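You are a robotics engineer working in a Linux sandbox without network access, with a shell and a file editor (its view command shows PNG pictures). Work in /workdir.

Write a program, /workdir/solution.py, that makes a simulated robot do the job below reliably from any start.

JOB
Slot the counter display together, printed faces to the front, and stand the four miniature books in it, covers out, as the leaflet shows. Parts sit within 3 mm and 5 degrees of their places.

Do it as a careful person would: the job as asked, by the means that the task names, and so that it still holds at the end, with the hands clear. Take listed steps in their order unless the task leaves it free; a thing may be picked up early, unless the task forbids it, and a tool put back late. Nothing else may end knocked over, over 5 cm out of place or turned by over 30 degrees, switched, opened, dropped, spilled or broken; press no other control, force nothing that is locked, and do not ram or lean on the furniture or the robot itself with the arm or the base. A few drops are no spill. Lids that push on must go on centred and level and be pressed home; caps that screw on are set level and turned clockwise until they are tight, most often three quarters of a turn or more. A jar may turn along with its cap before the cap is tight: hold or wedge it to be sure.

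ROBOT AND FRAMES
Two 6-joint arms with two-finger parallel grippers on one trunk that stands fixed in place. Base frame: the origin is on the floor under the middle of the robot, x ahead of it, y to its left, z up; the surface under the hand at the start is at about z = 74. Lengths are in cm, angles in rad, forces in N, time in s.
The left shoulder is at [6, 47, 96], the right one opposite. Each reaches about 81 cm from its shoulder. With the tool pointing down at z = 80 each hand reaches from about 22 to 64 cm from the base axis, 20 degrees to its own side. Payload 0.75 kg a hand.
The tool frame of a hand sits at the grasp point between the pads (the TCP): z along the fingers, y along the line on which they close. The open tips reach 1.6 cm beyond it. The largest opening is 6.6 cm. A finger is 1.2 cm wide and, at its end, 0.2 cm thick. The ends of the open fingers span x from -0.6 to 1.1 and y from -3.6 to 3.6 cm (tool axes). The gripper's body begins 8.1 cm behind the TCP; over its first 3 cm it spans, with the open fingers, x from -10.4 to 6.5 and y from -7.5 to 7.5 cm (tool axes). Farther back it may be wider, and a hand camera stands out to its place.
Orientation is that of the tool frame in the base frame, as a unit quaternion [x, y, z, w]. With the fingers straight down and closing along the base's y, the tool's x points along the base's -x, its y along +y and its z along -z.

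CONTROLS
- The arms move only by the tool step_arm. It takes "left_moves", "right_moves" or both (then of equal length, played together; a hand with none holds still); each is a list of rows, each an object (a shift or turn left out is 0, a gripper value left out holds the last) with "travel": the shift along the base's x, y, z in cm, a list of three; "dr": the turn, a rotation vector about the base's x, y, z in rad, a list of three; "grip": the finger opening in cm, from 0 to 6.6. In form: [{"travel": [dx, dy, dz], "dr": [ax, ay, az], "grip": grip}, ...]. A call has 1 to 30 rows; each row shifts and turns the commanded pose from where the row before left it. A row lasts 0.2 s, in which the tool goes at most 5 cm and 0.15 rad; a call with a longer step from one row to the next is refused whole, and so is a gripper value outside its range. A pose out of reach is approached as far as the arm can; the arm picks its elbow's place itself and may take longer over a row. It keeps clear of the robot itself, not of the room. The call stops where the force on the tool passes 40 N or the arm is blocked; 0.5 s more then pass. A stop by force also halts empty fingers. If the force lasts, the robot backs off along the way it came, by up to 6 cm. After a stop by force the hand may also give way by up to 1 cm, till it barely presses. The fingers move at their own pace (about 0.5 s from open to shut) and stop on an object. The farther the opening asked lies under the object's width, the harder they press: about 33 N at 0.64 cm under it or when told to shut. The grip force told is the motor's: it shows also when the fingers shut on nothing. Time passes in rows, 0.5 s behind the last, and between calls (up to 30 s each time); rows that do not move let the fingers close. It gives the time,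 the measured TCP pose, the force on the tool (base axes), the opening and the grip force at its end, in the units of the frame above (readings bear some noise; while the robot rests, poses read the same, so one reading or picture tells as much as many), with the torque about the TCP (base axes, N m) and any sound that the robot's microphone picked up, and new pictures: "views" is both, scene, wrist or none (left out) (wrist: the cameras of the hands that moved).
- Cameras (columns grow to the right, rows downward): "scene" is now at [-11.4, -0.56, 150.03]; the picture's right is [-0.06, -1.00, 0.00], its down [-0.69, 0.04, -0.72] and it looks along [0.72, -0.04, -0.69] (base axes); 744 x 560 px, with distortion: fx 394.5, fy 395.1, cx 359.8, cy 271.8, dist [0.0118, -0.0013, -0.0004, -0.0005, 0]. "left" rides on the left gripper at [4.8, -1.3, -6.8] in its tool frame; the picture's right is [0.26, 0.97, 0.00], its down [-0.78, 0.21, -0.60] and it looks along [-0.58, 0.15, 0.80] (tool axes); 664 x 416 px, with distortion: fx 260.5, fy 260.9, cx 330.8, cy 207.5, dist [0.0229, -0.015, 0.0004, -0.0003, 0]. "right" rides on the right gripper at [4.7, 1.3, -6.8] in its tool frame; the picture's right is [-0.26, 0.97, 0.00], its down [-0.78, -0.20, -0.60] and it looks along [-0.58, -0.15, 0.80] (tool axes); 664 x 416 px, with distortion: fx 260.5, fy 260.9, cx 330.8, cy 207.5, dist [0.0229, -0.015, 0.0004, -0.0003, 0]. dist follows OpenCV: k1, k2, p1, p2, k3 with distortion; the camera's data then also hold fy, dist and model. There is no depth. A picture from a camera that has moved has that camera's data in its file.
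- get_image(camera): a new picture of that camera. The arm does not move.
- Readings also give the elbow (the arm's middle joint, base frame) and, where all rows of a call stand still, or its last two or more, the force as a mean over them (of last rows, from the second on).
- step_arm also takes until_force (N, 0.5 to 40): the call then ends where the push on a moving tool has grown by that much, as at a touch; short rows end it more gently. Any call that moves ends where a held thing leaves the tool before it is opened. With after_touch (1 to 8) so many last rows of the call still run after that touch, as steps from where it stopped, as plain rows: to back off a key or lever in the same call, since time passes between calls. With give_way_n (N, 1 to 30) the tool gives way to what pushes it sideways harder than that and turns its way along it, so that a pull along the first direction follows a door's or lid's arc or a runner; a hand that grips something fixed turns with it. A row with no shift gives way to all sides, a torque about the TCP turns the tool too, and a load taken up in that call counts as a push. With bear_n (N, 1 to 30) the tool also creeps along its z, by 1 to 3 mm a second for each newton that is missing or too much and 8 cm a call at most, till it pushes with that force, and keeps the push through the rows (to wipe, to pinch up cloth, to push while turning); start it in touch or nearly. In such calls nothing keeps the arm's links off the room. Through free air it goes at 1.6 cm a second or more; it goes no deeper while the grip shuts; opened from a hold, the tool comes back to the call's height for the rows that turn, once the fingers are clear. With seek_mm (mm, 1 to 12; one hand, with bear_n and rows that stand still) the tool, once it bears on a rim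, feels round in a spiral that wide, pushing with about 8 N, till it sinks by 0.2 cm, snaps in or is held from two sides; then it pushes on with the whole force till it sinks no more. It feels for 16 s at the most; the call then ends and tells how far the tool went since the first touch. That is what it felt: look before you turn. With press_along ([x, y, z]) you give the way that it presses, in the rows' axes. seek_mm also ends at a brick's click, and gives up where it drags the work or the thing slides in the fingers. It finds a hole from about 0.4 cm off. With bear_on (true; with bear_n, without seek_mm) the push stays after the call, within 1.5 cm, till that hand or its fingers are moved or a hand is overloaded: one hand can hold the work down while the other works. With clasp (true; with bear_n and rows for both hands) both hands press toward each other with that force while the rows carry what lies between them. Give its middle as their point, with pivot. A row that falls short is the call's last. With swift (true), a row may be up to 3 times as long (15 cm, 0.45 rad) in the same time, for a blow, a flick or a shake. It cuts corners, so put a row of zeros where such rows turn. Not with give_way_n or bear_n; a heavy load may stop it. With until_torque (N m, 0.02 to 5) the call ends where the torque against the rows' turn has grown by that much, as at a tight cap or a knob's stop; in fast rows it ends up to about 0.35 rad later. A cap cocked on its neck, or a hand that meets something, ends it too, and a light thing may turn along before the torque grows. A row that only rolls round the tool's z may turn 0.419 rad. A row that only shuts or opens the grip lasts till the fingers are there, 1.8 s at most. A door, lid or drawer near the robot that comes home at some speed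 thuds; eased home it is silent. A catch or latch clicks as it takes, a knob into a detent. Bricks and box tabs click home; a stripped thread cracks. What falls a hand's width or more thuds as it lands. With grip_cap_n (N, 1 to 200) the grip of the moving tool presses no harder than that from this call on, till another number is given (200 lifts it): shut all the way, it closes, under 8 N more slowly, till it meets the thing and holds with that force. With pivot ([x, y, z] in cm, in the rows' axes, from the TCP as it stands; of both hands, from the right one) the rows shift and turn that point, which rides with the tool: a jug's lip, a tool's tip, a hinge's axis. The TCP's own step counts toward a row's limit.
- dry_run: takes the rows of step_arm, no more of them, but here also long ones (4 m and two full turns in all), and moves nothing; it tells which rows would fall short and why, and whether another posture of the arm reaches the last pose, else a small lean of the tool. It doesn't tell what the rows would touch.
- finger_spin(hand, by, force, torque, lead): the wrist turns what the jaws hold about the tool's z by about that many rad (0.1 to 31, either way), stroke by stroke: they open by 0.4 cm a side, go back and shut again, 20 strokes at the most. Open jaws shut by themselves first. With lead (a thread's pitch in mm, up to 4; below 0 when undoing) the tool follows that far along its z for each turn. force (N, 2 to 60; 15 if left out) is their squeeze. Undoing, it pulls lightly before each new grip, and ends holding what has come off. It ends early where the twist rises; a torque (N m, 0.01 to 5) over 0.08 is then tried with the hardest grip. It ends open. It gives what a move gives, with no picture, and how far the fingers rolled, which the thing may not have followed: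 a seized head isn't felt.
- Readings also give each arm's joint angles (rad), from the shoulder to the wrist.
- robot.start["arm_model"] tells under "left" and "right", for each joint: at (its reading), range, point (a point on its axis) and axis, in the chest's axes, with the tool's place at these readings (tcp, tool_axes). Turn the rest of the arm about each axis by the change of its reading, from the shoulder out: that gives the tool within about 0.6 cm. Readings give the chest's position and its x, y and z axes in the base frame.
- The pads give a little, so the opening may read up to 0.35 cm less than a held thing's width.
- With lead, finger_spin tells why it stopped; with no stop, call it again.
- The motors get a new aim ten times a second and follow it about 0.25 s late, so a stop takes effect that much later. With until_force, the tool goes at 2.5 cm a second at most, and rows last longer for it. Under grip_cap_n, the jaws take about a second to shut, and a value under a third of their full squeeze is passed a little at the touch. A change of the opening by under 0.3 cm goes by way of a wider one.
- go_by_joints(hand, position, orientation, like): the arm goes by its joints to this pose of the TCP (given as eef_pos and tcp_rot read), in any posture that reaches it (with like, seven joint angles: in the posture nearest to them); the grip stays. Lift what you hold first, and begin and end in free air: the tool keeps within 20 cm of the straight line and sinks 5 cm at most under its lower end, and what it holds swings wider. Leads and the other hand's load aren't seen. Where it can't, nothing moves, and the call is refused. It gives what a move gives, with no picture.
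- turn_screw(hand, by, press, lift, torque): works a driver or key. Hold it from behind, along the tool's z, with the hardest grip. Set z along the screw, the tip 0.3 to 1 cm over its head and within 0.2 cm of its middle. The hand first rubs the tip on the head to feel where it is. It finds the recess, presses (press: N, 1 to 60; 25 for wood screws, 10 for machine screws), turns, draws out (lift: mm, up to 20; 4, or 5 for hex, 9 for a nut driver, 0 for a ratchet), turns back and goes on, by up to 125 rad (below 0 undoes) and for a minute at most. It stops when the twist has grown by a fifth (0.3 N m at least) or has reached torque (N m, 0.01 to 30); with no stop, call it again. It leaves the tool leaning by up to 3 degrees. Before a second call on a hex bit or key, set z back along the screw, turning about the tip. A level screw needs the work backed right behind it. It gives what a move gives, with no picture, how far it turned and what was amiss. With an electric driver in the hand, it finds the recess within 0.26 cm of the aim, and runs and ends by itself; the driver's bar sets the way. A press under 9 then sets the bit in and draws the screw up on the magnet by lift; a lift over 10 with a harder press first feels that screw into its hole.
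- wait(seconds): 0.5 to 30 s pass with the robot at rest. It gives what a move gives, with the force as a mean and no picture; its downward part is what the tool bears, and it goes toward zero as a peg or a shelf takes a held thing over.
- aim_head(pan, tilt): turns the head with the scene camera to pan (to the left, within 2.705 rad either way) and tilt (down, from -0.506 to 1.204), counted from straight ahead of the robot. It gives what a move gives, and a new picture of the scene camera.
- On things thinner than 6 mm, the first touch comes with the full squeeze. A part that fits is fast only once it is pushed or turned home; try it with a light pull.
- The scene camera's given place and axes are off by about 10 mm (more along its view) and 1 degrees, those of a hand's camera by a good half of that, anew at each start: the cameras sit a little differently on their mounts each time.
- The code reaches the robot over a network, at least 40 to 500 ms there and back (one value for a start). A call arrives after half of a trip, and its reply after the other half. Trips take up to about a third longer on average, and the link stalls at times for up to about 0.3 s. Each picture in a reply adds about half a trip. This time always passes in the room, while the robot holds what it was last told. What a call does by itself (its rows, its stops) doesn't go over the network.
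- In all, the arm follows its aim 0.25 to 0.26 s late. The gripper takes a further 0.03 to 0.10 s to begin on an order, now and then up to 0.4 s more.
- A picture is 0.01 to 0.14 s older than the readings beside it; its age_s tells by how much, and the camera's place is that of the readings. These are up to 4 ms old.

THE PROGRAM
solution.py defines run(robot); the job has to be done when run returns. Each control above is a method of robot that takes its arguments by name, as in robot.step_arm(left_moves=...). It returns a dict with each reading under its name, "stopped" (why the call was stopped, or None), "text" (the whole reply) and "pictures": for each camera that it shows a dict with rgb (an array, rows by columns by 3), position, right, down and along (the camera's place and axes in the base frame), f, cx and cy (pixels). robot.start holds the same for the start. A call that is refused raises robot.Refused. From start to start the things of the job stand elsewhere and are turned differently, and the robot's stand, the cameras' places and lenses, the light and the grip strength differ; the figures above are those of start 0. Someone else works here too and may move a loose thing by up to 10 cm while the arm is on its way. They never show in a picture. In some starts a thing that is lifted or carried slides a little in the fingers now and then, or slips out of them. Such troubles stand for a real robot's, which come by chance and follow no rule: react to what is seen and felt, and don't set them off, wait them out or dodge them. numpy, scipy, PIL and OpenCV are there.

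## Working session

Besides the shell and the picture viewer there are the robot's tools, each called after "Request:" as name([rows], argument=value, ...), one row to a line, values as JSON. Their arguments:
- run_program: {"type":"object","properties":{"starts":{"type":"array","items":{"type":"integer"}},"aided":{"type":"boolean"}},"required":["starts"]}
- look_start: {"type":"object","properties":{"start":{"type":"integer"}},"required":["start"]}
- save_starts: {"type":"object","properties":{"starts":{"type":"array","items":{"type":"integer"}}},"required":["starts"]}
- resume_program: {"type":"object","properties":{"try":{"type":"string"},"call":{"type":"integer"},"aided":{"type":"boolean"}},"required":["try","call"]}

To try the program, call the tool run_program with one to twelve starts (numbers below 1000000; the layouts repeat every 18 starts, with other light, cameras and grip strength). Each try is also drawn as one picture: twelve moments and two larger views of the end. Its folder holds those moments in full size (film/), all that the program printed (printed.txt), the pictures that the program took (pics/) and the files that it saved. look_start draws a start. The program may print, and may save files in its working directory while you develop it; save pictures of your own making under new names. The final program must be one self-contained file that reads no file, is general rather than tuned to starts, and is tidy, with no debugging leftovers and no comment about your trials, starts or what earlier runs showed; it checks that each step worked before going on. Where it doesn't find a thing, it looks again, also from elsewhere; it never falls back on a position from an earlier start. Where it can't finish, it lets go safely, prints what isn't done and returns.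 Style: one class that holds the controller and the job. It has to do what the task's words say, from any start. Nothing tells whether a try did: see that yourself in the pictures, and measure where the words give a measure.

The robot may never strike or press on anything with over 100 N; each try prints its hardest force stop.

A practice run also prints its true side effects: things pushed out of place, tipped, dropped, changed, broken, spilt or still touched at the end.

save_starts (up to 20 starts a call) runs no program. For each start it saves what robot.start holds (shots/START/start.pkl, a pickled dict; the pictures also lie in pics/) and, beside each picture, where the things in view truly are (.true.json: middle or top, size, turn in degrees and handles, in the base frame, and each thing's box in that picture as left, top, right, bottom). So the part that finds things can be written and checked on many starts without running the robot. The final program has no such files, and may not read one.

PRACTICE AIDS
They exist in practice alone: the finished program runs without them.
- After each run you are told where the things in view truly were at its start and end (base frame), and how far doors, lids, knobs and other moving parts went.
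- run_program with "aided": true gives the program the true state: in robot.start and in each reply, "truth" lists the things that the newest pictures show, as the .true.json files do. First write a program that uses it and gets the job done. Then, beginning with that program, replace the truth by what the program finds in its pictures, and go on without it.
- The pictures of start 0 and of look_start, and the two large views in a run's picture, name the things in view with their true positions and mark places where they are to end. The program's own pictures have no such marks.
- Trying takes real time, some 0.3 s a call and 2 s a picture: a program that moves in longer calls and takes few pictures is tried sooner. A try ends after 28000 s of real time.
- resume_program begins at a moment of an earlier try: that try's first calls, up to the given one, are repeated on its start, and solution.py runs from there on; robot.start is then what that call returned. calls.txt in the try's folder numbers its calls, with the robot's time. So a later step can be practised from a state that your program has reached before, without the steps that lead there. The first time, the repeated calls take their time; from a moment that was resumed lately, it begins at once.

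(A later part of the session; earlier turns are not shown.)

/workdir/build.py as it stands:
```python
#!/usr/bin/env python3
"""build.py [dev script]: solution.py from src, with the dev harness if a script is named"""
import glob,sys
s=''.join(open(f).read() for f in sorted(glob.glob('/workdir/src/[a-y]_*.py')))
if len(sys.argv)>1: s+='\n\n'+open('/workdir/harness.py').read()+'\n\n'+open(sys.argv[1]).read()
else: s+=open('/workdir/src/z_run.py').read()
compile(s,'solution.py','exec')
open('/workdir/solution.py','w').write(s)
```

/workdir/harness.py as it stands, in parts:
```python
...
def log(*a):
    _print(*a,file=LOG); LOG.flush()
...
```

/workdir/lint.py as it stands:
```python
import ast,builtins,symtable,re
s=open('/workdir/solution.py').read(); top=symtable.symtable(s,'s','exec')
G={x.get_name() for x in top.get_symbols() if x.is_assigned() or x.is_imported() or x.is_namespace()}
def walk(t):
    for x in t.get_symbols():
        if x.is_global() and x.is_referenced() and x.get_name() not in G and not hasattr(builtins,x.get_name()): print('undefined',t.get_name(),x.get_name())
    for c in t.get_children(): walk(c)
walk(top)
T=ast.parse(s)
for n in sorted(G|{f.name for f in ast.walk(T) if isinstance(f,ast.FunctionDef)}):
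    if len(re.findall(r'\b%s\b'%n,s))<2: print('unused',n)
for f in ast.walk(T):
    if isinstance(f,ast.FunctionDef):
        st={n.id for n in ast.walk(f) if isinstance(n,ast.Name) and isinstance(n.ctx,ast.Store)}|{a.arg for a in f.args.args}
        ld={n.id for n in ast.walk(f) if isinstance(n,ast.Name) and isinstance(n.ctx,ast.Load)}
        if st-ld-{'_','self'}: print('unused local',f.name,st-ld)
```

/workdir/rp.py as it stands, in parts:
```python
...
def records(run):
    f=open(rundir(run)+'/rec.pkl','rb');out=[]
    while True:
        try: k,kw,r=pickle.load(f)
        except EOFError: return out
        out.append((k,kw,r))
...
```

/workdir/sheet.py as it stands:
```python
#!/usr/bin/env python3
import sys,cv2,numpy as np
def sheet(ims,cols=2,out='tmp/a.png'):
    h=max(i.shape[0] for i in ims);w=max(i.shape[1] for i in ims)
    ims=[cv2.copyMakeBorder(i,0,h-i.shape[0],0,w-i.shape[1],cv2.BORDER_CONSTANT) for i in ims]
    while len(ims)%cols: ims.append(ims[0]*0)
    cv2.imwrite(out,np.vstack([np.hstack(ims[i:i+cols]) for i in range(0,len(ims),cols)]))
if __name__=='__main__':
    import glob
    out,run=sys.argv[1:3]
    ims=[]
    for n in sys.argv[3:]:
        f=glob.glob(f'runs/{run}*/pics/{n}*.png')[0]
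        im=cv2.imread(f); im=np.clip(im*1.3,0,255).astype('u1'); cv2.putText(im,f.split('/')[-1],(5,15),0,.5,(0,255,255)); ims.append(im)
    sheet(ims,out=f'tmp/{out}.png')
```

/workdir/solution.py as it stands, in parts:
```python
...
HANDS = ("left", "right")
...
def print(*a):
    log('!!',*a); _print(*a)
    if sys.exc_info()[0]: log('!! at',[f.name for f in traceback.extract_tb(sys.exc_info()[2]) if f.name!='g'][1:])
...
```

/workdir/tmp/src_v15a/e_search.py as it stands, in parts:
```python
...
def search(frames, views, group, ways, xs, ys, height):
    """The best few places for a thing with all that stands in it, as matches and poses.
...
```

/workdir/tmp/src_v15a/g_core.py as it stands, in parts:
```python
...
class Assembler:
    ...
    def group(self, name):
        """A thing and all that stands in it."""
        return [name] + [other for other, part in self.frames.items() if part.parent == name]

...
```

Request:
run_program(starts=[160,189,194,167], aided=true)

```text
start 160: the program ran to its end; ended at 1488 s after 769 calls; force stops 1, the hardest at 40 N; side effects: none; picture: runs/040_start160/film.png
truly, at the start (base frame, cm): display plinth middle [53.8, -1.2, 75.0], turned -63.0 degrees; side panel middle [50.7, 25.9, 82.5], turned -92.0 degrees; side panel middle [50.5, 18.9, 82.5], turned -92.0 degrees; front lip middle [34.3, -27.0, 76.6], turned -87.0 degrees; middle panel middle [54.1, -26.0, 79.2], turned -87.0 degrees; back panel middle [59.9, -25.7, 83.3], turned -87.0 degrees; card step middle [34.9, 0.5, 77.0], turned 100.0 degrees; header sign middle [47.8, -26.3, 78.8], turned -87.0 degrees; red miniature book middle [40.0, 18.4, 78.9], turned 178.0 degrees; green miniature book middle [33.8, 28.0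, 78.9], turned 178.0 degrees; yellow miniature book middle [39.5, 26.7, 78.9], turned -5.0 degrees; blue miniature book middle [33.5, 18.6, 78.9], turned 178.0 degrees; cross panel holder middle [47.3, -26.3, 75.0], turned -87.0 degrees; side panel holder middle [44.6, 22.9, 75.1], turned -92.0 degrees
truly, at the end (base frame, cm): display plinth middle [37.0, -3.2, 75.0], turned -144.0 degrees; side panel middle [30.9, -7.5, 82.3], turned -145.0 degrees; side panel middle [43.1, 1.2, 82.3], turned -145.0 degrees; front lip middle [34.4, 0.6, 77.8], turned -145.0 degrees; middle panel middle [36.5, -2.5, 80.4], turned -145.0 degrees; back panel middle [39.2, -6.3, 84.5], turned -145.0 degrees; card step middle [38.0, -4.5, 79.0], turned -145.0 degrees; header sign middle [39.2, -6.3, 95.0], turned -144.0 degrees; red miniature book middle [40.8, -2.3, 86.1], turned 126.0 degrees; green miniature book middle [35.0, -6.5, 86.1], turned 126.0 degrees; yellow miniature book middle [38.4, 1.1, 80.1], turned 126.0 degrees; blue miniature book middle [32.6, -3.0, 80.1], turned 126.0 degrees; cross panel holder middle [47.3, -26.3, 75.0], turned -87.0 degrees; side panel holder middle [44.6, 22.9, 75.1], turned -92.0 degrees
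Trouble: the plinth is not where it was
Trouble: dropped back
Trouble: dropped header
Trouble: the left arm was stopped: stopped in row 8 (left hand): the held thing left the tool; the commanded pose is now the measured one
Trouble: the left arm was stopped: stopped in row 6 (left hand): the held thing left the tool; the commanded pose is now the measured one
The display is assembled and the books are in it.

start 189: the program ran to its end; ended at 989 s after 572 calls; force stops 0; side effects: none; picture: runs/040_start189/film.png
truly, at the start (base frame, cm): display plinth middle [48.4, -0.6, 75.0], turned 148.0 degrees; side panel middle [47.6, 27.0, 82.5], turned -95.0 degrees; side panel middle [47.1, 20.0, 82.5], turned -95.0 degrees; front lip middle [28.3, -27.9, 76.6], turned -85.0 degrees; middle panel middle [48.0, -26.2, 79.2], turned -85.0 degrees; back panel middle [53.8, -25.7, 83.3], turned -85.0 degrees; card step middle [34.8, -27.3, 77.8], turned -85.0 degrees; header sign middle [41.8, -26.7, 78.8], turned -85.0 degrees; red miniature book middle [36.5, 20.0, 78.9], turned 175.0 degrees; green miniature book middle [30.8, 29.9, 78.9], turned 175.0 degrees; yellow miniature book middle [37.3, 29.4, 78.9], turned 175.0 degrees; blue miniature book middle [30.1, 20.5, 78.9], turned 175.0 degrees; cross panel holder middle [41.3, -26.8, 75.0], turned -85.0 degrees; side panel holder middle [41.4, 24.4, 75.1], turned -95.0 degrees; counter display leaflet middle [72.4, -3.5, 87.3], turned -91.0 degrees
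truly, at the end (base frame, cm): display plinth middle [36.0, -4.0, 75.0], turned -148.0 degrees; side panel middle [29.6, -7.9, 82.3], turned -149.0 degrees; side panel middle [42.4, 0.0, 82.3], turned -149.0 degrees; front lip middle [33.6, -0.1, 77.8], turned -148.0 degrees; middle panel middle [35.6, -3.3, 80.4], turned -148.0 degrees; back panel middle [38.0, -7.2, 84.5], turned -148.0 degrees; card step middle [36.9, -5.3, 79.0], turned 32.0 degrees; header sign middle [38.0, -7.2, 95.0], turned -149.0 degrees; red miniature book middle [39.9, -3.3, 86.1], turned 122.0 degrees; green miniature book middle [33.7, -7.1, 86.1], turned 122.0 degrees; yellow miniature book middle [37.7, 0.3, 80.1], turned 122.0 degrees; blue miniature book middle [31.6, -3.4, 80.1], turned 123.0 degrees; cross panel holder middle [41.1, -26.8, 75.0], turned -85.0 degrees; side panel holder middle [41.4, 24.4, 75.1], turned -95.0 degrees
Trouble: dropped back
Trouble: dropped lip
The display is assembled and the books are in it.

start 194: the program ran to its end; ended at 992 s after 550 calls; force stops 0; side effects: none; picture: runs/040_start194/film.png
truly, at the start (base frame, cm): display plinth middle [54.1, 4.6, 75.0], turned -179.0 degrees; side panel middle [57.6, 31.8, 82.5], turned -83.0 degrees; side panel middle [58.5, 24.9, 82.5], turned -83.0 degrees; front lip middle [39.6, -17.4, 76.6], turned -103.0 degrees; middle panel middle [58.9, -21.7, 79.2], turned -103.0 degrees; back panel middle [64.5, -23.0, 83.3], turned -103.0 degrees; card step middle [45.4, -22.0, 77.8], turned -77.0 degrees; header sign middle [52.7, -20.3, 78.8], turned -103.0 degrees; red miniature book middle [48.2, 22.7, 78.9], turned -173.0 degrees; green miniature book middle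 [40.5, 31.2, 78.9], turned -173.0 degrees; yellow miniature book middle [47.0, 32.0, 78.9], turned -173.0 degrees; blue miniature book middle [41.7, 21.8, 78.9], turned -173.0 degrees; cross panel holder middle [52.2, -20.2, 75.0], turned -103.0 degrees; side panel holder middle [52.1, 27.9, 75.1], turned -83.0 degrees
truly, at the end (base frame, cm): display plinth middle [38.8, 3.0, 75.0], turned -151.0 degrees; side panel middle [32.3, -0.8, 82.3], turned -150.0 degrees; side panel middle [45.3, 6.6, 82.3], turned -150.0 degrees; front lip middle [36.5, 6.9, 77.8], turned -151.0 degrees; middle panel middle [38.4, 3.6, 80.4], turned -151.0 degrees; back panel middle [40.7, -0.4, 84.5], turned -150.0 degrees; card step middle [39.5, 1.6, 79.0], turned 29.0 degrees; header sign middle [40.7, -0.4, 95.0], turned -150.0 degrees; red miniature book middle [42.8, 3.5, 86.1], turned 121.0 degrees; green miniature book middle [36.3, -0.1, 86.1], turned 121.0 degrees; yellow miniature book middle [40.6, 7.0, 80.1], turned 120.0 degrees; blue miniature book middle [34.4, 3.6, 80.1], turned 120.0 degrees; side panel holder middle [52.1, 27.9, 75.1], turned -83.0 degrees; cross panel holder middle [52.2, -20.2, 75.0], turned -103.0 degrees
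Trouble: dropped back
Trouble: the fingers missed the back
Trouble: the left arm was stopped: stopped in row 8 (left hand): the held thing left the tool; the commanded pose is now the measured one
The display is assembled and the books are in it.

start 167: the program ran to its end; ended at 1568 s after 703 calls; force stops 0; side effects: none; picture: runs/040_start167/film.png
truly, at the start (base frame, cm): display plinth middle [47.7, -5.4, 75.0], turned 22.0 degrees; side panel middle [51.5, 21.5, 82.5], turned -89.0 degrees; side panel middle [51.6, 14.5, 82.5], turned -89.0 degrees; front lip middle [34.6, -36.3, 76.6], turned -83.0 degrees; middle panel middle [54.2, -33.9, 79.2], turned -83.0 degrees; back panel middle [60.0, -33.3, 83.3], turned -83.0 degrees; card step middle [41.7, -43.5, 77.8], turned -64.0 degrees; header sign middle [48.0, -34.7, 78.8], turned -83.0 degrees; red miniature book middle [41.1, 13.6, 78.9], turned -179.0 degrees; green miniature book middle [34.4, 20.8, 78.9], turned 57.0 degrees; yellow miniature book middle [41.0, 23.0, 78.9], turned -179.0 degrees; blue miniature book middle [34.6, 13.5, 78.9], turned -179.0 degrees; cross panel holder middle [47.5, -34.7, 75.0], turned -83.0 degrees; side panel holder middle [45.5, 18.3, 75.1], turned -89.0 degrees; counter display leaflet middle [77.6, -13.0, 87.3], turned -87.0 degrees
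truly, at the end (base frame, cm): display plinth middle [35.4, -5.7, 75.0], turned -145.0 degrees; side panel middle [29.3, -10.0, 82.3], turned -145.0 degrees; side panel middle [41.5, -1.4, 82.3], turned -145.0 degrees; front lip middle [32.8, -1.9, 77.8], turned -145.0 degrees; middle panel middle [34.9, -5.0, 80.4], turned -145.0 degrees; back panel middle [37.6, -8.8, 84.5], turned -145.0 degrees; card step middle [36.3, -7.0, 79.0], turned 36.0 degrees; header sign middle [37.6, -8.8, 95.0], turned -145.0 degrees; red miniature book middle [39.2, -4.9, 86.1], turned 126.0 degrees; green miniature book middle [33.4, -9.1, 86.1], turned 126.0 degrees; yellow miniature book middle [36.7, -1.5, 80.1], turned 125.0 degrees; blue miniature book middle [31.0, -5.6, 80.1], turned 126.0 degrees; cross panel holder middle [47.5, -34.7, 75.0], turned -83.0 degrees; side panel holder middle [45.6, 18.3, 75.1], turned -89.0 degrees
Trouble: the right arm was stopped: stopped in row 1 (right hand): the held thing left the tool; the commanded pose is now the measured one
Trouble: dropped back
Trouble: dropped header
The display is assembled and the books are in it.
```

```bash
cd /workdir; for n in 160 167 194 189; do echo == $n; grep -n "!!\|FOUND\|TAKE\|DROP\|DRAG\|END" runs/040_start$n/log.txt | grep -v "END.*fault 0.[01]" | cut -c1-150; done; grep -n -i "stop" runs/040_start160/calls.txt | cut -c1-250
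```

```text
== 160
4:[10 12s] TAKE step cost 0.0 tilt 0 across 4.0 up [-0. -0.  1.]
19:[30 66s] DRAG [53.91 -1.01] -63 to [36.   -3.44]
31:!! Trouble: the plinth is not where it was
32:!! at ['assemble', 'set_plinth', 'set_plinth', 'drag', 'drag', 'expect']
38:[53 113s] DRAG [54.41 -1.66] -62 to [36.   -3.44]
51:[71 158s] TAKE left side cost 0.8 tilt 20 across 0.3 up [-0.    0.05  1.  ]
84:[109 225s] TAKE right side cost 1.2 tilt 30 across 0.3 up [-0.    0.04  1.  ]
113:[141 281s] TAKE step cost 0.7 tilt 0 across 4.0 up [-0.  0.  1.]
154:[193 372s] TAKE back cost 1.0 tilt 30 across 0.3 up [0.   0.03 1.  ]
162:[205 402s] DROP back 7 72
164:!! Trouble: dropped back
165:!! at ['assemble', 'fit_in', 'fit_in', 'fetch', 'travel', 'play']
175:[220 449s] FOUND back None [ 66.85 -24.21  76.16] up [-0.21  0.86  0.45] err [0.11 0.02 0.12] 0.3
176:[221 482s] TAKE back cost 3.0 tilt 73 across 0.3 up [-0.21  0.86  0.45]
220:[274 596s] TAKE middle cost 0.3 tilt 5 across 0.3 up [0.   0.09 1.  ]
256:[318 683s] TAKE lip cost 2.0 tilt 5 across 0.3 up [-0.    0.09  1.  ]
283:[354 761s] TAKE header cost 0.3 tilt 10 across 0.3 up [-0.    0.01  1.  ]
289:[365 783s] DROP header 3 26
291:!! Trouble: dropped header
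292:!! at ['assemble', 'fit_in', 'fit_in', 'fetch', 'travel', 'play']
301:[380 818s] FOUND header None [ 45.97 -19.78  75.48] up [ 0.01  1.   -0.05] err [ 0.2  -0.01  0.07] 0.1
302:[380 818s] TAKE header cost 3.1 tilt 10 across 6.0 up [ 0.01  1.   -0.05]
311:[397 868s] TAKE header cost 0.1 tilt 48 across 0.3 up [-0.67  0.75 -0.03]
320:[417 897s] TAKE header cost 0.6 tilt 43 across 0.3 up [-0.53 -0.12  0.84]
350:[458 967s] TAKE red cost 2.1 tilt 35 across 5.6 up [-0.  0.  1.]
358:!! Trouble: the left arm was stopped: stopped in row 8 (left hand): the held thing left the tool; the commanded pose is now the measured one
359:!! at ['assemble', 'fit_in', 'fit_in', 'fetch', 'travel', 'play', 'play', 'send']
367:[479 1016s] TAKE yellow cost 2.4 tilt 30 across 5.6 up [-0. -0.  1.]
394:[510 1070s] TAKE red cost 2.1 tilt 35 across 5.6 up [-0. -0.  1.]
402:!! Trouble: the left arm was stopped: stopped in row 6 (left hand): the held thing left the tool; the commanded pose is now the measured one
403:!! at ['assemble', 'fit_in', 'fit_in', 'fetch', 'take', 'take', 'slide', 'slide', 'play', 'play', 'send']
411:[530 1117s] TAKE red cost 2.6 tilt 30 across 5.6 up [-0.  0.  1.]
442:[565 1174s] TAKE blue cost 2.0 tilt 35 across 5.6 up [-0.  0.  1.]
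473:[599 1233s] TAKE blue cost 4.4 tilt 35 across 5.6 up [-0. -0.  1.]
501:[631 1279s] TAKE green cost 2.2 tilt 35 across 5.6 up [-0. -0.  1.]
530:[665 1333s] TAKE green cost 3.6 tilt 35 across 5.6 up [0. 0. 1.]
553:[692 1379s] TAKE green cost 3.5 tilt 35 across 5.6 up [-0.  0.  1.]
585:[726 1427s] TAKE red cost 4.7 tilt 35 across 5.6 up [0. 0. 1.]
624:[769 1488s] END step fault 0.21 true [-0.04  0.14  0.  ] yaw -1 tilt 0
633:!! The display is assembled and the books are in it.
== 167
4:[10 13s] DRAG [48.05 -5.  ] 22 to [36.   -5.96]
15:!! Trouble: the right arm was stopped: stopped in row 1 (right hand): the held thing left the tool; the commanded pose is now the measured one
16:!! at ['assemble', 'set_plinth', 'set_plinth', 'drag', 'drag', 'tow', 'play', 'play', 'send']
20:[30 61s] DRAG [48.8  -4.52] 23 to [36.   -5.97]
29:[46 100s] DRAG [37.06 -5.31] -97 to [36.   -5.97]
40:[61 134s] TAKE left side cost 1.0 tilt 20 across 0.3 up [-0.    0.06  1.  ]
64:[90 196s] TAKE right side cost 1.2 tilt 30 across 0.3 up [-0.    0.05  1.  ]
90:[121 258s] TAKE step cost 0.7 tilt 0 across 4.0 up [-0.  0.  1.]
124:[165 341s] TAKE back cost 0.7 tilt 20 across 0.3 up [-0.    0.04  1.  ]
130:[176 369s] DROP back 3 71
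132:!! Trouble: dropped back
133:!! at ['assemble', 'fit_in', 'fit_in', 'fetch', 'travel', 'play']
143:[195 459s] FOUND back None [ 67.39 -32.79  74.24] up [0.   0.82 0.58] err [0.09 0.07 0.16] -0.8
144:[195 459s] TAKE back cost 4.8 tilt 5 across 1.3 up [0.   0.82 0.58]
161:[215 530s] TAKE back cost 0.2 tilt 55 across 0.3 up [-0.75  0.65  0.15]
172:[236 566s] TAKE back cost 1.0 tilt 63 across 0.3 up [-0.78  0.19  0.59]
214:[289 688s] TAKE middle cost 0.0 tilt 3 across 0.3 up [0.   0.05 1.  ]
256:[339 794s] TAKE lip cost 2.2 tilt 0 across 0.3 up [-0. -0.  1.]
282:[374 879s] TAKE header cost 0.0 tilt 2 across 0.3 up [0.   0.03 1.  ]
289:[384 902s] DROP header 3 22
291:!! Trouble: dropped header
292:!! at ['assemble', 'fit_in', 'fit_in', 'fetch', 'travel', 'play']
302:[399 942s] FOUND header None [ 48.38 -28.39  76.26] up [ 0.1  -0.99  0.03] err [0.35 0.02 0.18] -0.2
303:[399 942s] TAKE header cost 3.0 tilt 6 across 6.0 up [ 0.1  -0.99  0.03]
319:[421 1013s] TAKE header cost 0.1 tilt 53 across 0.3 up [ 0.56 -0.79 -0.23]
334:[441 1048s] TAKE header cost 0.5 tilt 36 across 0.3 up [0.54 0.23 0.81]
372:[485 1151s] TAKE red cost 1.9 tilt 35 across 5.6 up [-0.  0.  1.]
406:[521 1228s] TAKE yellow cost 2.0 tilt 35 across 5.6 up [-0.  0.  1.]
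439:[562 1307s] TAKE green cost 1.7 tilt 35 across 5.6 up [0. 0. 1.]
478:[605 1394s] TAKE green cost 4.3 tilt 35 across 5.6 up [0. 0. 1.]
499:[631 1436s] TAKE green cost 4.0 tilt 35 across 5.6 up [0. 0. 1.]
521:[656 1481s] TAKE blue cost 2.2 tilt 35 across 5.6 up [-0.  0.  1.]
571:!! The display is assembled and the books are in it.
== 194
3:[10 11s] DRAG [54.14  4.62] -179 to [39.    3.42]
13:[26 51s] TAKE left side cost 0.8 tilt 20 across 0.3 up [-0.    0.06  1.  ]
42:[60 114s] TAKE right side cost 0.4 tilt 10 across 0.3 up [-0.    0.05  1.  ]
63:[88 156s] TAKE step cost 3.2 tilt 20 across 4.0 up [ 0. -0.  1.]
90:[127 213s] TAKE back cost 1.5 tilt 45 across 0.3 up [0.   0.02 1.  ]
97:[138 240s] DROP back 7 76
99:!! Trouble: dropped back
100:!! at ['assemble', 'fit_in', 'fit_in', 'fetch', 'travel', 'play']
109:[153 281s] FOUND back None [ 75.35 -30.1   74.26] up [-0.01  0.98  0.18] err [ 0.08 -0.26  0.06] -0.6
110:[153 281s] TAKE back cost 3.8 tilt 61 across 0.3 up [-0.01  0.98  0.18]
118:!! Trouble: the fingers missed the back
119:!! at ['assemble', 'fit_in', 'fit_in', 'fetch', 'retrieve', 'pick_up', 'take', 'take']
123:[170 339s] FOUND back None [ 75.66 -29.84  74.34] up [-0.01  0.99  0.17] err [ 0.05 -0.13  0.06] 0.2
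124:[170 339s] TAKE back cost 4.0 tilt 20 across 1.3 up [-0.01  0.99  0.17]
137:[189 370s] TAKE back cost 0.2 tilt 47 across 0.3 up [-0.8   0.6   0.02]
147:[209 396s] TAKE back cost 2.2 tilt 80 across 0.3 up [-0.76  0.18  0.63]
188:[261 499s] TAKE middle cost 1.5 tilt 11 across 0.3 up [0.   0.08 1.  ]
224:[305 578s] TAKE lip cost 3.0 tilt 20 across 0.3 up [-0.   -0.01  1.  ]
250:[339 649s] TAKE header cost 0.7 tilt 20 across 0.3 up [-0.    0.05  1.  ]
277:[370 700s] TAKE red cost 1.4 tilt 35 across 5.6 up [-0. -0.  1.]
283:!! Trouble: the left arm was stopped: stopped in row 8 (left hand): the held thing left the tool; the commanded pose is now the measured one
284:!! at ['assemble', 'fit_in', 'fit_in', 'fetch', 'travel', 'play', 'play', 'send']
292:[390 745s] TAKE red cost 1.9 tilt 35 across 5.6 up [-0. -0.  1.]
322:[424 799s] TAKE yellow cost 2.2 tilt 30 across 5.6 up [0. 0. 1.]
355:[461 856s] TAKE green cost 2.1 tilt 35 across 5.6 up [-0.  0.  1.]
385:[495 910s] TAKE blue cost 2.3 tilt 30 across 5.6 up [0. 0. 1.]
446:[550 992s] END red fault 0.20 true [-0.14  0.   -0.  ] yaw 2 tilt 0
450:!! The display is assembled and the books are in it.
== 189
4:[10 11s] DRAG [48.99 -0.46] 148 to [36.   -4.11]
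14:[26 50s] TAKE left side cost 0.8 tilt 20 across 0.3 up [-0.    0.05  1.  ]
39:[55 96s] TAKE right side cost 1.1 tilt 20 across 0.3 up [-0.    0.04  1.  ]
66:[86 145s] TAKE step cost 0.7 tilt 0 across 4.0 up [-0. -0.  1.]
99:[132 211s] TAKE back cost 0.3 tilt 10 across 0.3 up [0.   0.03 1.  ]
107:[145 240s] DROP back 10 76
109:!! Trouble: dropped back
110:!! at ['assemble', 'fit_in', 'fit_in', 'fetch', 'travel', 'play']
119:[160 279s] FOUND back None [ 64.55 -26.87  75.11] up [-0.11  0.88  0.46] err [0.8  0.06 0.04] 0.5
121:[161 309s] TAKE back cost 2.5 tilt 76 across 0.3 up [-0.11  0.88  0.46]
150:[198 383s] TAKE middle cost 0.0 tilt 5 across 0.3 up [0.   0.09 1.  ]
188:[243 461s] TAKE lip cost 2.2 tilt 1 across 0.3 up [-0.    0.01  1.  ]
195:[254 488s] DROP lip 9 77
197:!! Trouble: dropped lip
198:!! at ['assemble', 'fit_in', 'fit_in', 'fetch', 'travel', 'play']
208:[269 524s] FOUND lip None [ 33.58 -35.88  75.07] up [-0.01 -1.   -0.02] err [ 0.86 -0.14  0.13] 0.8
209:[269 524s] TAKE lip cost 3.4 tilt 1 across 3.6 up [-0.01 -1.   -0.02]
220:[287 575s] TAKE lip cost 0.1 tilt 49 across 0.3 up [ 0.61 -0.75 -0.24]
232:[308 604s] TAKE lip cost 3.0 tilt 56 across 0.3 up [0.81 0.19 0.56]
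263:[349 675s] TAKE header cost 0.3 tilt 10 across 0.3 up [0.   0.01 1.  ]
292:[382 729s] TAKE yellow cost 2.0 tilt 35 across 5.6 up [-0.  0.  1.]
320:[414 777s] TAKE red cost 2.1 tilt 35 across 5.6 up [0. 0. 1.]
348:[447 826s] TAKE blue cost 2.1 tilt 35 across 5.6 up [0. 0. 1.]
381:[480 872s] TAKE blue cost 4.4 tilt 30 across 5.6 up [-0.  0.  1.]
405:[506 905s] TAKE green cost 2.2 tilt 35 across 5.6 up [-0. -0.  1.]
433:[537 948s] TAKE green cost 4.1 tilt 35 across 5.6 up [-0.  0.  1.]
465:[572 989s] END step fault 0.21 true [-0.07  0.08  0.  ] yaw -180 tilt 0
474:!! The display is assembled and the books are in it.
```

```bash
cd /workdir; python3 - <<'E'
from rp import *
R=records('040_start160')
for i,(k,kw,r) in enumerate(R):
    f=[np.linalg.norm(r.get(h+'_force',0)) for h in HANDS]
    if r.get('stopped') or max(f)>25: print(i,k,list(kw),r.get('stopped'),[r.get(h+'_force') for h in HANDS])
E
sed -n '19,50p' runs/040_start160/log.txt | cut -c1-170; sed -n '4,16p' runs/040_start167/log.txt | cut -c1-170; ./build.py; python3 lint.py; cp solution.py tmp/final_v15.py; wc solution.py
```

```text
40 step_arm ['left_moves'] stopped in row 1 (left hand): the force on the tool passed its limit at 40 N (the readings are from after the stop); the commanded pose is now the measured one [[-3.3, 3.7, 0.3], [1.1, 1.1, 0.2]]
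469 step_arm ['left_moves'] stopped in row 8 (left hand): the held thing left the tool; the commanded pose is now the measured one [[1.0, -0.4, 0.7], [-0.6, -0.6, 0.6]]
520 step_arm ['left_moves'] stopped in row 6 (left hand): the held thing left the tool; the commanded pose is now the measured one [[-0.4, -0.6, 0.1], [-0.7, -0.5, -0.7]]
[30 66s] DRAG [53.91 -1.01] -63 to [36.   -3.44]
[31 70s]    reckon left [ 0.  0.  2.  0. -2.  0.]
[33 70s]   fit#5 left+scene plinth 351/0.85 moved [-0.12  0.12  0.    0.    0.    0.15] err [0.17 0.35 0.01] 0.5 0.2s
[34 74s]    stroke l miss [ 0.02 -0.03 -0.1 ] rot [0.4 0.  0.2]
[36 74s]   fit#6 left+scene plinth 352/0.80 moved [0.07 0.   0.   0.01 0.   0.2 ] err [0.2  0.29 0.02] 0.7 0.2s
[37 79s]    THRUST l miss [-0.15 -0.16 -0.33] rot [ 0.5  0.1 -0. ]
[38 82s]    wiggle 0.2
[39 86s]    wiggle 0.35
[40 87s]   gap left 0.0 -> 2.02
[44 98s]   gap left 2.7 -> 2.74
[47 100s]   fit#7 left+scene plinth 362/0.00 moved [0. 0. 0. 0. 0. 0.] err [-18.3   -1.54   0.  ] -86.0 0.2s
[47 100s]   fit#8 left+scene plinth 393/0.01 moved [0. 0. 0. 0. 0. 0.] err [-18.3   -1.54   0.  ] -86.0 0.2s
!! Trouble: the plinth is not where it was
!! at ['assemble', 'set_plinth', 'set_plinth', 'drag', 'drag', 'expect']
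[48 103s] RECOVER
[49 108s]    reckon left [  0.   9. -34.   0.  42.  13.]
[50 113s]    reckon right [ -9. -18.  41.   5. -27. -28.]
[53 113s]   fit#9 scene+left+right cross holder 246/0.65 plinth 408/0.01 moved [ 0.   -0.01  0.    0.01 -0.   -0.  ] err [ 0.26  0.2  -0.01] 0.4 0.5s
[53 113s]   fit#10 scene+left+right plinth 216/0.70 moved [  0.03   0.06   0.01  -0.01  -0.   179.91] err [0.11 0.24 0.01] 0.2 0.5s
[53 113s] DRAG [54.41 -1.66] -62 to [36.   -3.44]
[54 122s]    reckon left [  0.   0. -13.   0.  11.  -0.]
[56 122s]   fit#11 left+scene plinth 291/0.85 moved [-0.06  0.15  0.    0.   -0.    0.17] err [0.21 0.37 0.01] 0.4 0.1s
[57 126s]    stroke l miss [-0.1  -0.07  0.  ] rot [ 0.2  0.1 -0.1]
[59 126s]   fit#12 left+scene plinth 266/0.59 moved [ 0.05  0.11 -0.   -0.   -0.    0.04] err [0.33 0.38 0.01] 0.4 0.2s
[60 131s]    THRUST l miss [-0.21 -0.08 -0.49] rot [ 0.2  0.1 -0.2]
[61 134s]    wiggle 0.2
[62 137s]    wiggle 0.35
[63 138s]   gap left 0.0 -> 2.29
[67 150s]   gap left 2.7 -> 2.7
[70 152s]   fit#13 left+scene plinth 301/0.71 moved [-0.96  0.35  0.   -0.   -0.    3.8 ] err [-0.   -0.03  0.  ] -0.2 0.2s
[70 152s] == checkpoint plinth
[71 158s]    reckon right [ 0.  0. -9. 13. 15. -5.]
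[10 13s] DRAG [48.05 -5.  ] 22 to [36.   -5.96]
[11 27s]    reckon right [ 1.  0.  4.  0. -1.  5.]
[13 27s]   fit#2 right+scene plinth 426/0.80 moved [-0.04 -0.28  0.   -0.    0.   -0.09] err [0.42 0.13 0.01] 0.3 0.2s
[14 32s]    stroke r miss [ 0.1  -0.22  0.03] rot [-0.1 -0.   0. ]
[16 32s]   fit#3 right+scene plinth 495/0.67 moved [ 0.01  0.15  0.   -0.   -0.    0.11] err [0.38 0.27 0.01] 0.4 0.2s
[17 36s]    stroke r miss [-0.1   0.08 -0.11] rot [-0.1 -0.  -0.2]
[18 40s]    THRUST r miss [-0.1  -0.47 -0.53] rot [ 0.9 -0.3 -0.2]
[19 44s]    wiggle 0.2
[20 47s]    wiggle 0.35
[21 49s]   gap right 0.0 -> 2.09
[24 53s]   gap right 2.7 -> 2.68
!! Trouble: the right arm was stopped: stopped in row 1 (right hand): the held thing left the tool; the commanded pose is now the measured one
!! at ['assemble', 'set_plinth', 'set_plinth', 'drag', 'drag', 'tow', 'play', 'play', 'send']
unused __init__
unused local finger_scores {'edges'}
  2577  17088 137862 solution.py
```

```bash
cd /workdir; ls; wc -l src/*; cmp solution.py tmp/final_v15.py && echo same; grep -n "def drag" -A75 src/i_take*
```

```text
an1.py
an2.py
an3.py
build.py
chk.py
d1.py
d10.py
d2.py
d3.py
d4.py
d5.py
d6.py
d7.py
d8.py
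d9.py
dev.py
e1.py
e2.py
e3.py
e4.py
e5.py
ed.py
explib.py
fingcal.py
fn.sh
geo.py
harness.py
kin.py
lg
lg2
lint.py
m1.py
m2.py
m3.py
mk.sh
mock.py
p1.py
p2.py
p3.py
p4.py
p5.py
pics
rf.py
rf2.py
rp.py
runs
sheet.py
shots
slips.py
sm
solution.py
src
start0
t1.py
t10.py
t11.py
t12.py
t13.py
t14.py
t15.py
t16.py
t17.py
t18.py
t19.py
t2.py
t20.py
t21.py
t22.py
t23.py
t24.py
t25.py
t26.py
t27.py
t28.py
t29.py
t3.py
t30.py
t31.py
t32.py
t33.py
t34.py
t35.py
t36.py
t37.py
t38.py
t39.py
t4.py
t40.py
t41.py
t42.py
t43.py
t44.py
t45.py
t46.py
t47.py
t48.py
t49.py
t5.py
t50.py
t51.py
t52.py
t53.py
t54.py
t55.py
t56.py
t57.py
t58.py
t59.py
t6.py
t60.py
t61.py
t62.py
t63.py
t64.py
t65.py
t66.py
t67.py
t68.py
t69.py
t7.py
t70.py
t71.py
t72.py
t73.py
t74.py
t75.py
t76.py
t77.py
t78.py
t79.py
t8.py
t80.py
t81.py
t82.py
t83.py
t84.py
t85.py
t86.py
t87.py
t88.py
t89.py
t9.py
t90.py
tmp
wrap1.py
   256 src/a_geom.py
   228 src/b_vision.py
   155 src/c_fit.py
   130 src/d_arm.py
   185 src/e_search.py
   207 src/f_plan.py
   525 src/g_core.py
   156 src/h_stock.py
   278 src/i_take.py
   223 src/j_fit.py
    80 src/j_gfallen.py
    83 src/k_books.py
    67 src/l_job.py
     4 src/z_run.py
  2577 total
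same
229:    def drag(self, path):
230-        """Pinches an end of the plinth, one fingertip in its slot, and tows it along the path as far as the arm can."""
231-        start, boxes, gap = self.pose("plinth"), self.boxes(self.things("plinth")), 2.9
232-        best = (0, None)
233-        ways = product(self.hands.values(), (1, -1), (0, -4, 4), (0, -20, 20), (90, -90))
234-        for hand, end, along, tilt, across in ways:
235-            grasp = pinch((end * (7.6 + gap / 2), along, 1.5), tilt, 0, across=across)
236-            poses = np.array([start, *path]) @ grasp
237-            angles, room = self.angles_for(hand, poses)
238-            able = ((np.minimum(room, self.angles_for(hand, poses @ shift(z=-APPROACH))[1]) > 1.5)
239-                    & (np.abs(np.diff(angles, axis=0, prepend=angles[:1])).max(1) < 1))
240-            key = hand.name, end, along
241-            cost = abs(along) / 2 + abs(tilt) / 4 + 1.2 * self.grasps_used[key]
242-            if np.append(able, False).argmin() - cost + 10 > best[0]:
243-                for back in (0, APPROACH):
244-                    able &= self.hand_room(hand, poses @ shift(z=-back), gap, boxes)[1] > 0.8
245-                count = np.append(able, False).argmin() - 1
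246-                merit = count - cost + 10 * (count == len(path))
247-                if count > 0 and merit > best[0]:
248-                    best = merit, (hand, grasp, count, key)
249-        if best[1] is None:
250-            raise RuntimeError("the plinth cannot be reached")
251-        hand, grasp, count, key = best[1]
252-        self.grasps_used[key] += 1
253-        self.reach(hand, "plinth", grasp, gap, 0.5, (0.4, 0.09, 0.25))
254-        for radius in (0.2, 0.35):
255-            if self.miss(hand, self.pose("plinth") @ grasp, [(0, 0, TIP)], start)[2] > 0.3:
256-                self.wiggle(hand, (0, 0, TIP), radius, 0.1)
257-        self.set_gap(hand, 0.0)
258-        try:
259-            if 1.9 < hand.gap < 2.6 and np.abs(difference(self.pose("plinth"), start)[:3]).max() < 1.5:
260-                self.tow(hand, path[:count])
261-        finally:
262-            self.let_go(hand, 2.7)
263-        self.expect("plinth", hand.name, "scene")
264-
265-    def set_plinth(self):
266-        """Brings the plinth to where both hands reach all of it."""
267-        goal = self.work_place()
268-        for attempt in range(7):
269-            off, leave = difference(goal, self.pose("plinth")), attempt + 4 * self.setbacks
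270-            if np.hypot(*off[:2]) < 1.3 + 0.1 * leave and abs(off[5]) < (5.5 + 0.5 * leave) * DEG:
271-                return
272-            path = self.plinth_path(goal)
273-            shelved = np.linalg.norm(difference(self.pose("cross holder") @ SHELF, self.pose("step"))[:3]) < 1.5
274-            if not shelved and clearance(path, self.shapes["plinth"].rim, self.boxes(["step"]), 0).min() < 2.5:
275-                self.shelve_step()
276-            else:
277-                self.drag(path)
278-        raise RuntimeError("the plinth does not come to its place")
```

```bash
cd /workdir; ls runs | tail -60 | tr '\n' ' '; echo; cat lg2; cat sm; grep -n "def tow" -A30 src/i_take.py; head -c 3000 runs/040_start160/printed.txt
```

```text
033_start148 033_start149 033_start150 033_start151 033_start152 033_start153 033_start154 033_start155 033_start156 033_start157 033_start158 033_start159 034_start160 034_start161 034_start162 034_start163 034_start164 034_start165 034_start166 034_start167 034_start168 034_start169 034_start170 034_start171 035_start172 035_start173 035_start174 035_start175 035_start176 035_start177 035_start178 035_start179 035_start180 035_start181 035_start182 035_start183 037_start184 037_start185 037_start186 037_start187 037_start188 037_start189 037_start190 037_start191 037_start192 037_start193 037_start194 037_start200 038_start160 038_start161 038_start162 038_start163 039_start160 039_start161 039_start167 039_start194 040_start160 040_start167 040_start189 040_start194 
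#!/bin/bash
sed -n "/${2:-.}/,\$p" runs/$1*/log.txt | grep -vE '^  File|^    |^Traceback' | sed -e 's/  */ /g; s/\[ /[/g; s/ \]/]/g; s/\([ \[-]\)0\./\1./g; s/-\. /0 /g; s/ \. / 0 /g' | cut -c1-${W:-210}
#!/bin/bash
# sm RUN : summary of all starts of a run
for d in runs/$1_*; do echo "== $d"; ./lg2 $(basename $d) | grep -E "!! |FREE|END|Error|PUT" | sed -E 's/^\[([0-9]+) ([0-9]+)s\] FREE fault ([^ ]+) ([a-z ]+) ends.*/\4@\2(\3)/; s/^\[.*END ([a-z ]+) fault [^ ]+ true/\1/; s/ yaw -?0//; s/ tilt 0//; s/^\[[0-9]+ [0-9]+s\] PUT ([a-z]+).*/put-\1/' | tr -d "'" | tr '\n' ' ' | sed 's/!! /\n  /g' | cut -c1-700; echo; done
221:    def tow(self, hand, path):
222-        """Takes the pinched plinth along a path.  An end that hangs over the table's edge is raised, lest it catch."""
223-        start = self.pose("plinth")
224-        poses = np.array([start, *path]) @ inverse(start) @ self.pose(hand.name)
225-        poses[:, 2, 3] += 0.1 + 0.3 * (self.footing(start[None])[0] < 1 and poses[0, 0, 3] < start[0, 3])
226-        self.play(hand, self.path_for(hand, poses), free=False)
227-        self.frames["plinth"].pose = path[-1]
228-
229-    def drag(self, path):
230-        """Pinches an end of the plinth, one fingertip in its slot, and tows it along the path as far as the arm can."""
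231-        start, boxes, gap = self.pose("plinth"), self.boxes(self.things("plinth")), 2.9
232-        best = (0, None)
233-        ways = product(self.hands.values(), (1, -1), (0, -4, 4), (0, -20, 20), (90, -90))
234-        for hand, end, along, tilt, across in ways:
235-            grasp = pinch((end * (7.6 + gap / 2), along, 1.5), tilt, 0, across=across)
236-            poses = np.array([start, *path]) @ grasp
237-            angles, room = self.angles_for(hand, poses)
238-            able = ((np.minimum(room, self.angles_for(hand, poses @ shift(z=-APPROACH))[1]) > 1.5)
239-                    & (np.abs(np.diff(angles, axis=0, prepend=angles[:1])).max(1) < 1))
240-            key = hand.name, end, along
241-            cost = abs(along) / 2 + abs(tilt) / 4 + 1.2 * self.grasps_used[key]
242-            if np.append(able, False).argmin() - cost + 10 > best[0]:
243-                for back in (0, APPROACH):
244-                    able &= self.hand_room(hand, poses @ shift(z=-back), gap, boxes)[1] > 0.8
245-                count = np.append(able, False).argmin() - 1
246-                merit = count - cost + 10 * (count == len(path))
247-                if count > 0 and merit > best[0]:
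248-                    best = merit, (hand, grasp, count, key)
249-        if best[1] is None:
250-            raise RuntimeError("the plinth cannot be reached")
251-        hand, grasp, count, key = best[1]
Trouble: the plinth is not where it was
Trouble: dropped back
Trouble: dropped header
Trouble: the left arm was stopped: stopped in row 8 (left hand): the held thing left the tool; the commanded pose is now the measured one
Trouble: the left arm was stopped: stopped in row 6 (left hand): the held thing left the tool; the commanded pose is now the measured one
The display is assembled and the books are in it.
```

```bash
cd /workdir; W=200 ./lg2 040_start160 | head -40; ls runs/037_start184; head -30 runs/037_start184/calls.txt | cut -c1-250
```

```text
[4 8s] reckon left [9. 0 . -8. -10. 8.]
[5 12s] reckon right [. 0 . -4. -5. .]
[10 12s] fit#1 scene+left+right cross holder 261/0.69 moved [. -.05 0 .01 -.01 -.04] err [.26 .2 -.01] .4 .6s
[10 12s] TAKE step cost .0 tilt 0 across 4.0 up [0 0 1.]
[11 25s] reckon right [1. 0 -4. 0 3. 1.]
[13 25s] fit#2 right+scene step 109/1.00 moved [-.08 -.06 -.01 .01 0 .31] err [.09 .03 -.01] .4 .2s
[14 28s] stroke r miss [.21 -.21 .36] rot [.3 .4 .]
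[16 28s] fit#3 right+scene step 125/0.89 moved [.07 .03 0 0 -.01 -.05] err [.05 .09 -.01] .4 .2s
[17 32s] stroke r miss [-.09 .26 .1] rot [-.2 .1 -.]
[18 35s] stroke r miss [.12 -.06 .05] rot [0 .1 .3]
[19 40s] THRUST r miss [0 .23 .21] rot [.1 .1 .1]
[20 42s] gap right .0 -> 3.88
[21 44s] PUT step [41.07 -26.49 74.79] -87 up [. 0 1.]
[23 54s] reckon right [. 0 3. 0 -18. -1.]
[25 54s] fit#4 right+scene step 108/0.83 moved [-.14 .19 .37 .22 -.34 .14] err [.25 .01 -.04] -.2 .2s
[26 58s] stroke r miss [.12 .07 .15] rot [-.2 -.2 -.1]
[27 62s] THRUST r miss [-.27 .01 .08] rot [.3 -.1 .3]
[29 64s] gap right 6.2 -> 6.21
[30 66s] DRAG [53.91 -1.01] -63 to [36. -3.44]
[31 70s] reckon left [. 0 2. 0 -2. .]
[33 70s] fit#5 left+scene plinth 351/0.85 moved [-.12 .12 0 . 0 .15] err [.17 .35 .01] .5 .2s
[34 74s] stroke l miss [.02 -.03 -.1] rot [.4 0 .2]
[36 74s] fit#6 left+scene plinth 352/0.80 moved [.07 0 . .01 0 .2] err [.2 .29 .02] .7 .2s
[37 79s] THRUST l miss [-.15 -.16 -.33] rot [.5 .1 -.]
[38 82s] wiggle .2
[39 86s] wiggle .35
[40 87s] gap left .0 -> 2.02
[44 98s] gap left 2.7 -> 2.74
[47 100s] fit#7 left+scene plinth 362/0.00 moved [. 0 . 0 . .] err [-18.3 -1.54 .] -86.0 .2s
[47 100s] fit#8 left+scene plinth 393/0.01 moved [. 0 . 0 . .] err [-18.3 -1.54 .] -86.0 .2s
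!! Trouble: the plinth is not where it was
!! at ['assemble', 'set_plinth', 'set_plinth', 'drag', 'drag', 'expect']
[48 103s] RECOVER
[49 108s] reckon left [. 9. -34. 0 42. 13.]
[50 113s] reckon right [-9. -18. 41. 5. -27. -28.]
[53 113s] fit#9 scene+left+right cross holder 246/0.65 plinth 408/0.01 moved [. -.01 0 .01 0 -.] err [.26 .2 -.01] .4 .5s
[53 113s] fit#10 scene+left+right plinth 216/0.70 moved [.03 .06 .01 -.01 0 179.91] err [.11 .24 .01] .2 .5s
[53 113s] DRAG [54.41 -1.66] -62 to [36. -3.44]
[54 122s] reckon left [. 0 -13. 0 11. -.]
[56 122s] fit#11 left+scene plinth 291/0.85 moved [-.06 .15 0 . 0 .17] err [.21 .37 .01] .4 .1s
calls.txt
film
film.png
pics
printed.txt
solution.py
1 1.3 s aim_head
2 3.0 s step_arm
3 4.6 s step_arm
4 8.5 s step_arm
5 8.8 s get_image
6 9.4 s get_image
7 9.9 s get_image
8 10.4 s get_image
9 10.8 s get_image
10 21.1 s step_arm
11 21.4 s get_image
12 21.8 s get_image
13 25.1 s step_arm
14 25.4 s get_image
15 25.9 s get_image
16 28.8 s step_arm
17 32.5 s step_arm
18 33.7 s step_arm
19 38.3 s step_arm
20 39.3 s step_arm
21 40.8 s step_arm
22 43.0 s step_arm
23 43.3 s get_image
24 43.7 s get_image
25 50.0 s step_arm
26 55.2 s step_arm
27 55.4 s get_image
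28 55.9 s get_image
29 58.9 s step_arm
30 59.1 s get_image
```

```bash
cd /workdir; cat > tmp/draggaps.py <<'E'
import glob,re
rows=[]
for f in sorted(glob.glob('runs/0[2-4]*/log.txt')):
    L=open(f).read().splitlines()
    for i,l in enumerate(L):
        if ' DRAG ' in l:
            gap=None;miss=None;res='?'
            wig=0
            for m in L[i+1:i+30]:
                if ' DRAG ' in m: break
                if 'wiggle' in m and gap is None: wig+=1
                g=re.search(r'gap \w+ 0?\.0 -> ([\d.]+)',m)
                if g and gap is None: gap=float(g.group(1))
                if gap is not None and 'fit#' in m:
                    res=re.search(r'plinth \d+/([\d.]+)',m); res=res.group(1) if res else '?'
                    break
            rows.append((gap or 0,wig,res,f[5:-8]))
rows.sort()
print(len(rows))
for r in rows[:25]: print(r)
print('...')
for r in rows[-5:]: print(r)
print([r for r in rows if r[2]!='?' and float(r[2])<0.3])
E
python3 tmp/draggaps.py
```

```text
278
(0, 0, '0.57', '031_start130')
(0, 0, '0.58', '031_start130')
(0, 0, '0.59', '026_start68')
(0, 0, '0.59', '031_start130')
(0, 0, '0.59', '031_start130')
(0, 0, '0.60', '031_start130')
(0, 0, '0.61', '030_start1')
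(0, 0, '0.61', '031_start130')
(0, 0, '0.64', '031_start130')
(0, 0, '0.65', '031_start130')
(0, 0, '0.66', '026_start68')
(0, 0, '0.66', '027_start86')
(0, 0, '0.68', '031_start130')
(0, 0, '0.70', '027_start91')
(0, 0, '0.71', '031_start130')
(0, 0, '0.72', '031_start130')
(0, 0, '0.73', '028_start109')
(0, 0, '0.73', '031_start130')
(0, 0, '0.73', '031_start130')
(0, 0, '0.73', '031_start130')
(0, 0, '0.74', '023_start46')
(0, 0, '0.75', '031_start130')
(0, 0, '0.75', '031_start130')
(0, 0, '0.76', '031_start130')
(0, 0, '0.76', '031_start130')
...
(2.33, 0, '0.47', '024_start53')
(2.33, 0, '0.63', '028_start106')
(2.33, 2, '0.63', '034_start160')
(2.34, 0, '0.65', '040_start167')
(2.34, 0, '0.73', '023_start48')
[(0.01, 0, '0.02', '026_start68'), (2.02, 2, '0.00', '040_start160'), (2.27, 0, '0.11', '026_start69'), (2.27, 0, '0.12', '028_start104'), (2.27, 0, '0.14', '028_start104'), (2.27, 0, '0.15', '026_start68'), (2.27, 0, '0.16', '026_start68'), (2.27, 0, '0.18', '026_start68'), (2.27, 0, '0.25', '028_start104'), (2.28, 0, '0.11', '028_start104'), (2.28, 0, '0.11', '028_start104'), (2.28, 0, '0.12', '028_start104'), (2.28, 0, '0.13', '028_start104'), (2.28, 0, '0.15', '026_start68'), (2.28, 0, '0.19', '028_start104'), (2.28, 0, '0.25', '028_start104'), (2.29, 0, '0.10', '028_start104'), (2.29, 0, '0.11', '026_start68'), (2.29, 0, '0.12', '028_start104'), (2.29, 0, '0.13', '028_start104'), (2.29, 0, '0.14', '026_start68'), (2.29, 0, '0.15', '028_start104'), (2.29, 0, '0.15', '028_start104'), (2.29, 0, '0.16', '028_start104'), (2.29, 0, '0.17', '028_start104'), (2.29, 0, '0.25', '028_start104'), (2.29, 0, '0.26', '028_start104'), (2.29, 0, '0.27', '028_start104'), (2.3, 0, '0.07', '031_start129'), (2.3, 0, '0.08', '026_start68'), (2.3, 0, '0.10', '026_start68'), (2.3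, 0, '0.12', '028_start104'), (2.3, 0, '0.12', '028_start104'), (2.3, 0, '0.13', '026_start68'), (2.3, 0, '0.13', '028_start104'), (2.3, 0, '0.13', '028_start104'), (2.3, 0, '0.16', '028_start104'), (2.3, 0, '0.22', '028_start104'), (2.31, 0, '0.10', '028_start104'), (2.31, 0, '0.11', '028_start104'), (2.31, 0, '0.12', '028_start104'), (2.31, 0, '0.12', '028_start104'), (2.31, 0, '0.16', '026_start68'), (2.31, 0, '0.16', '026_start68'), (2.31, 0, '0.16', '026_start68'), (2.31, 0, '0.16', '026_start68'), (2.31, 0, '0.25', '028_start104'), (2.31, 0, '0.26', '028_start104'), (2.31, 0, '0.27', '028_start104'), (2.32, 0, '0.17', '026_start68'), (2.32, 0, '0.17', '028_start104'), (2.32, 0, '0.24', '028_start104'), (2.32, 0, '0.25', '028_start104'), (2.33, 0, '0.25', '028_start104')]
```

```bash
cd /workdir; cat >> tmp/draggaps.py <<'E'
print()
print([r for r in rows if 0.5<r[0]<2.255])
E
python3 tmp/draggaps.py | tail -1
```

```text
[(1.75, 0, '0.61', '023_start39'), (2.02, 2, '0.00', '040_start160'), (2.08, 2, '?', '038_start162'), (2.09, 2, '?', '040_start167'), (2.21, 0, '?', '034_start171')]
```

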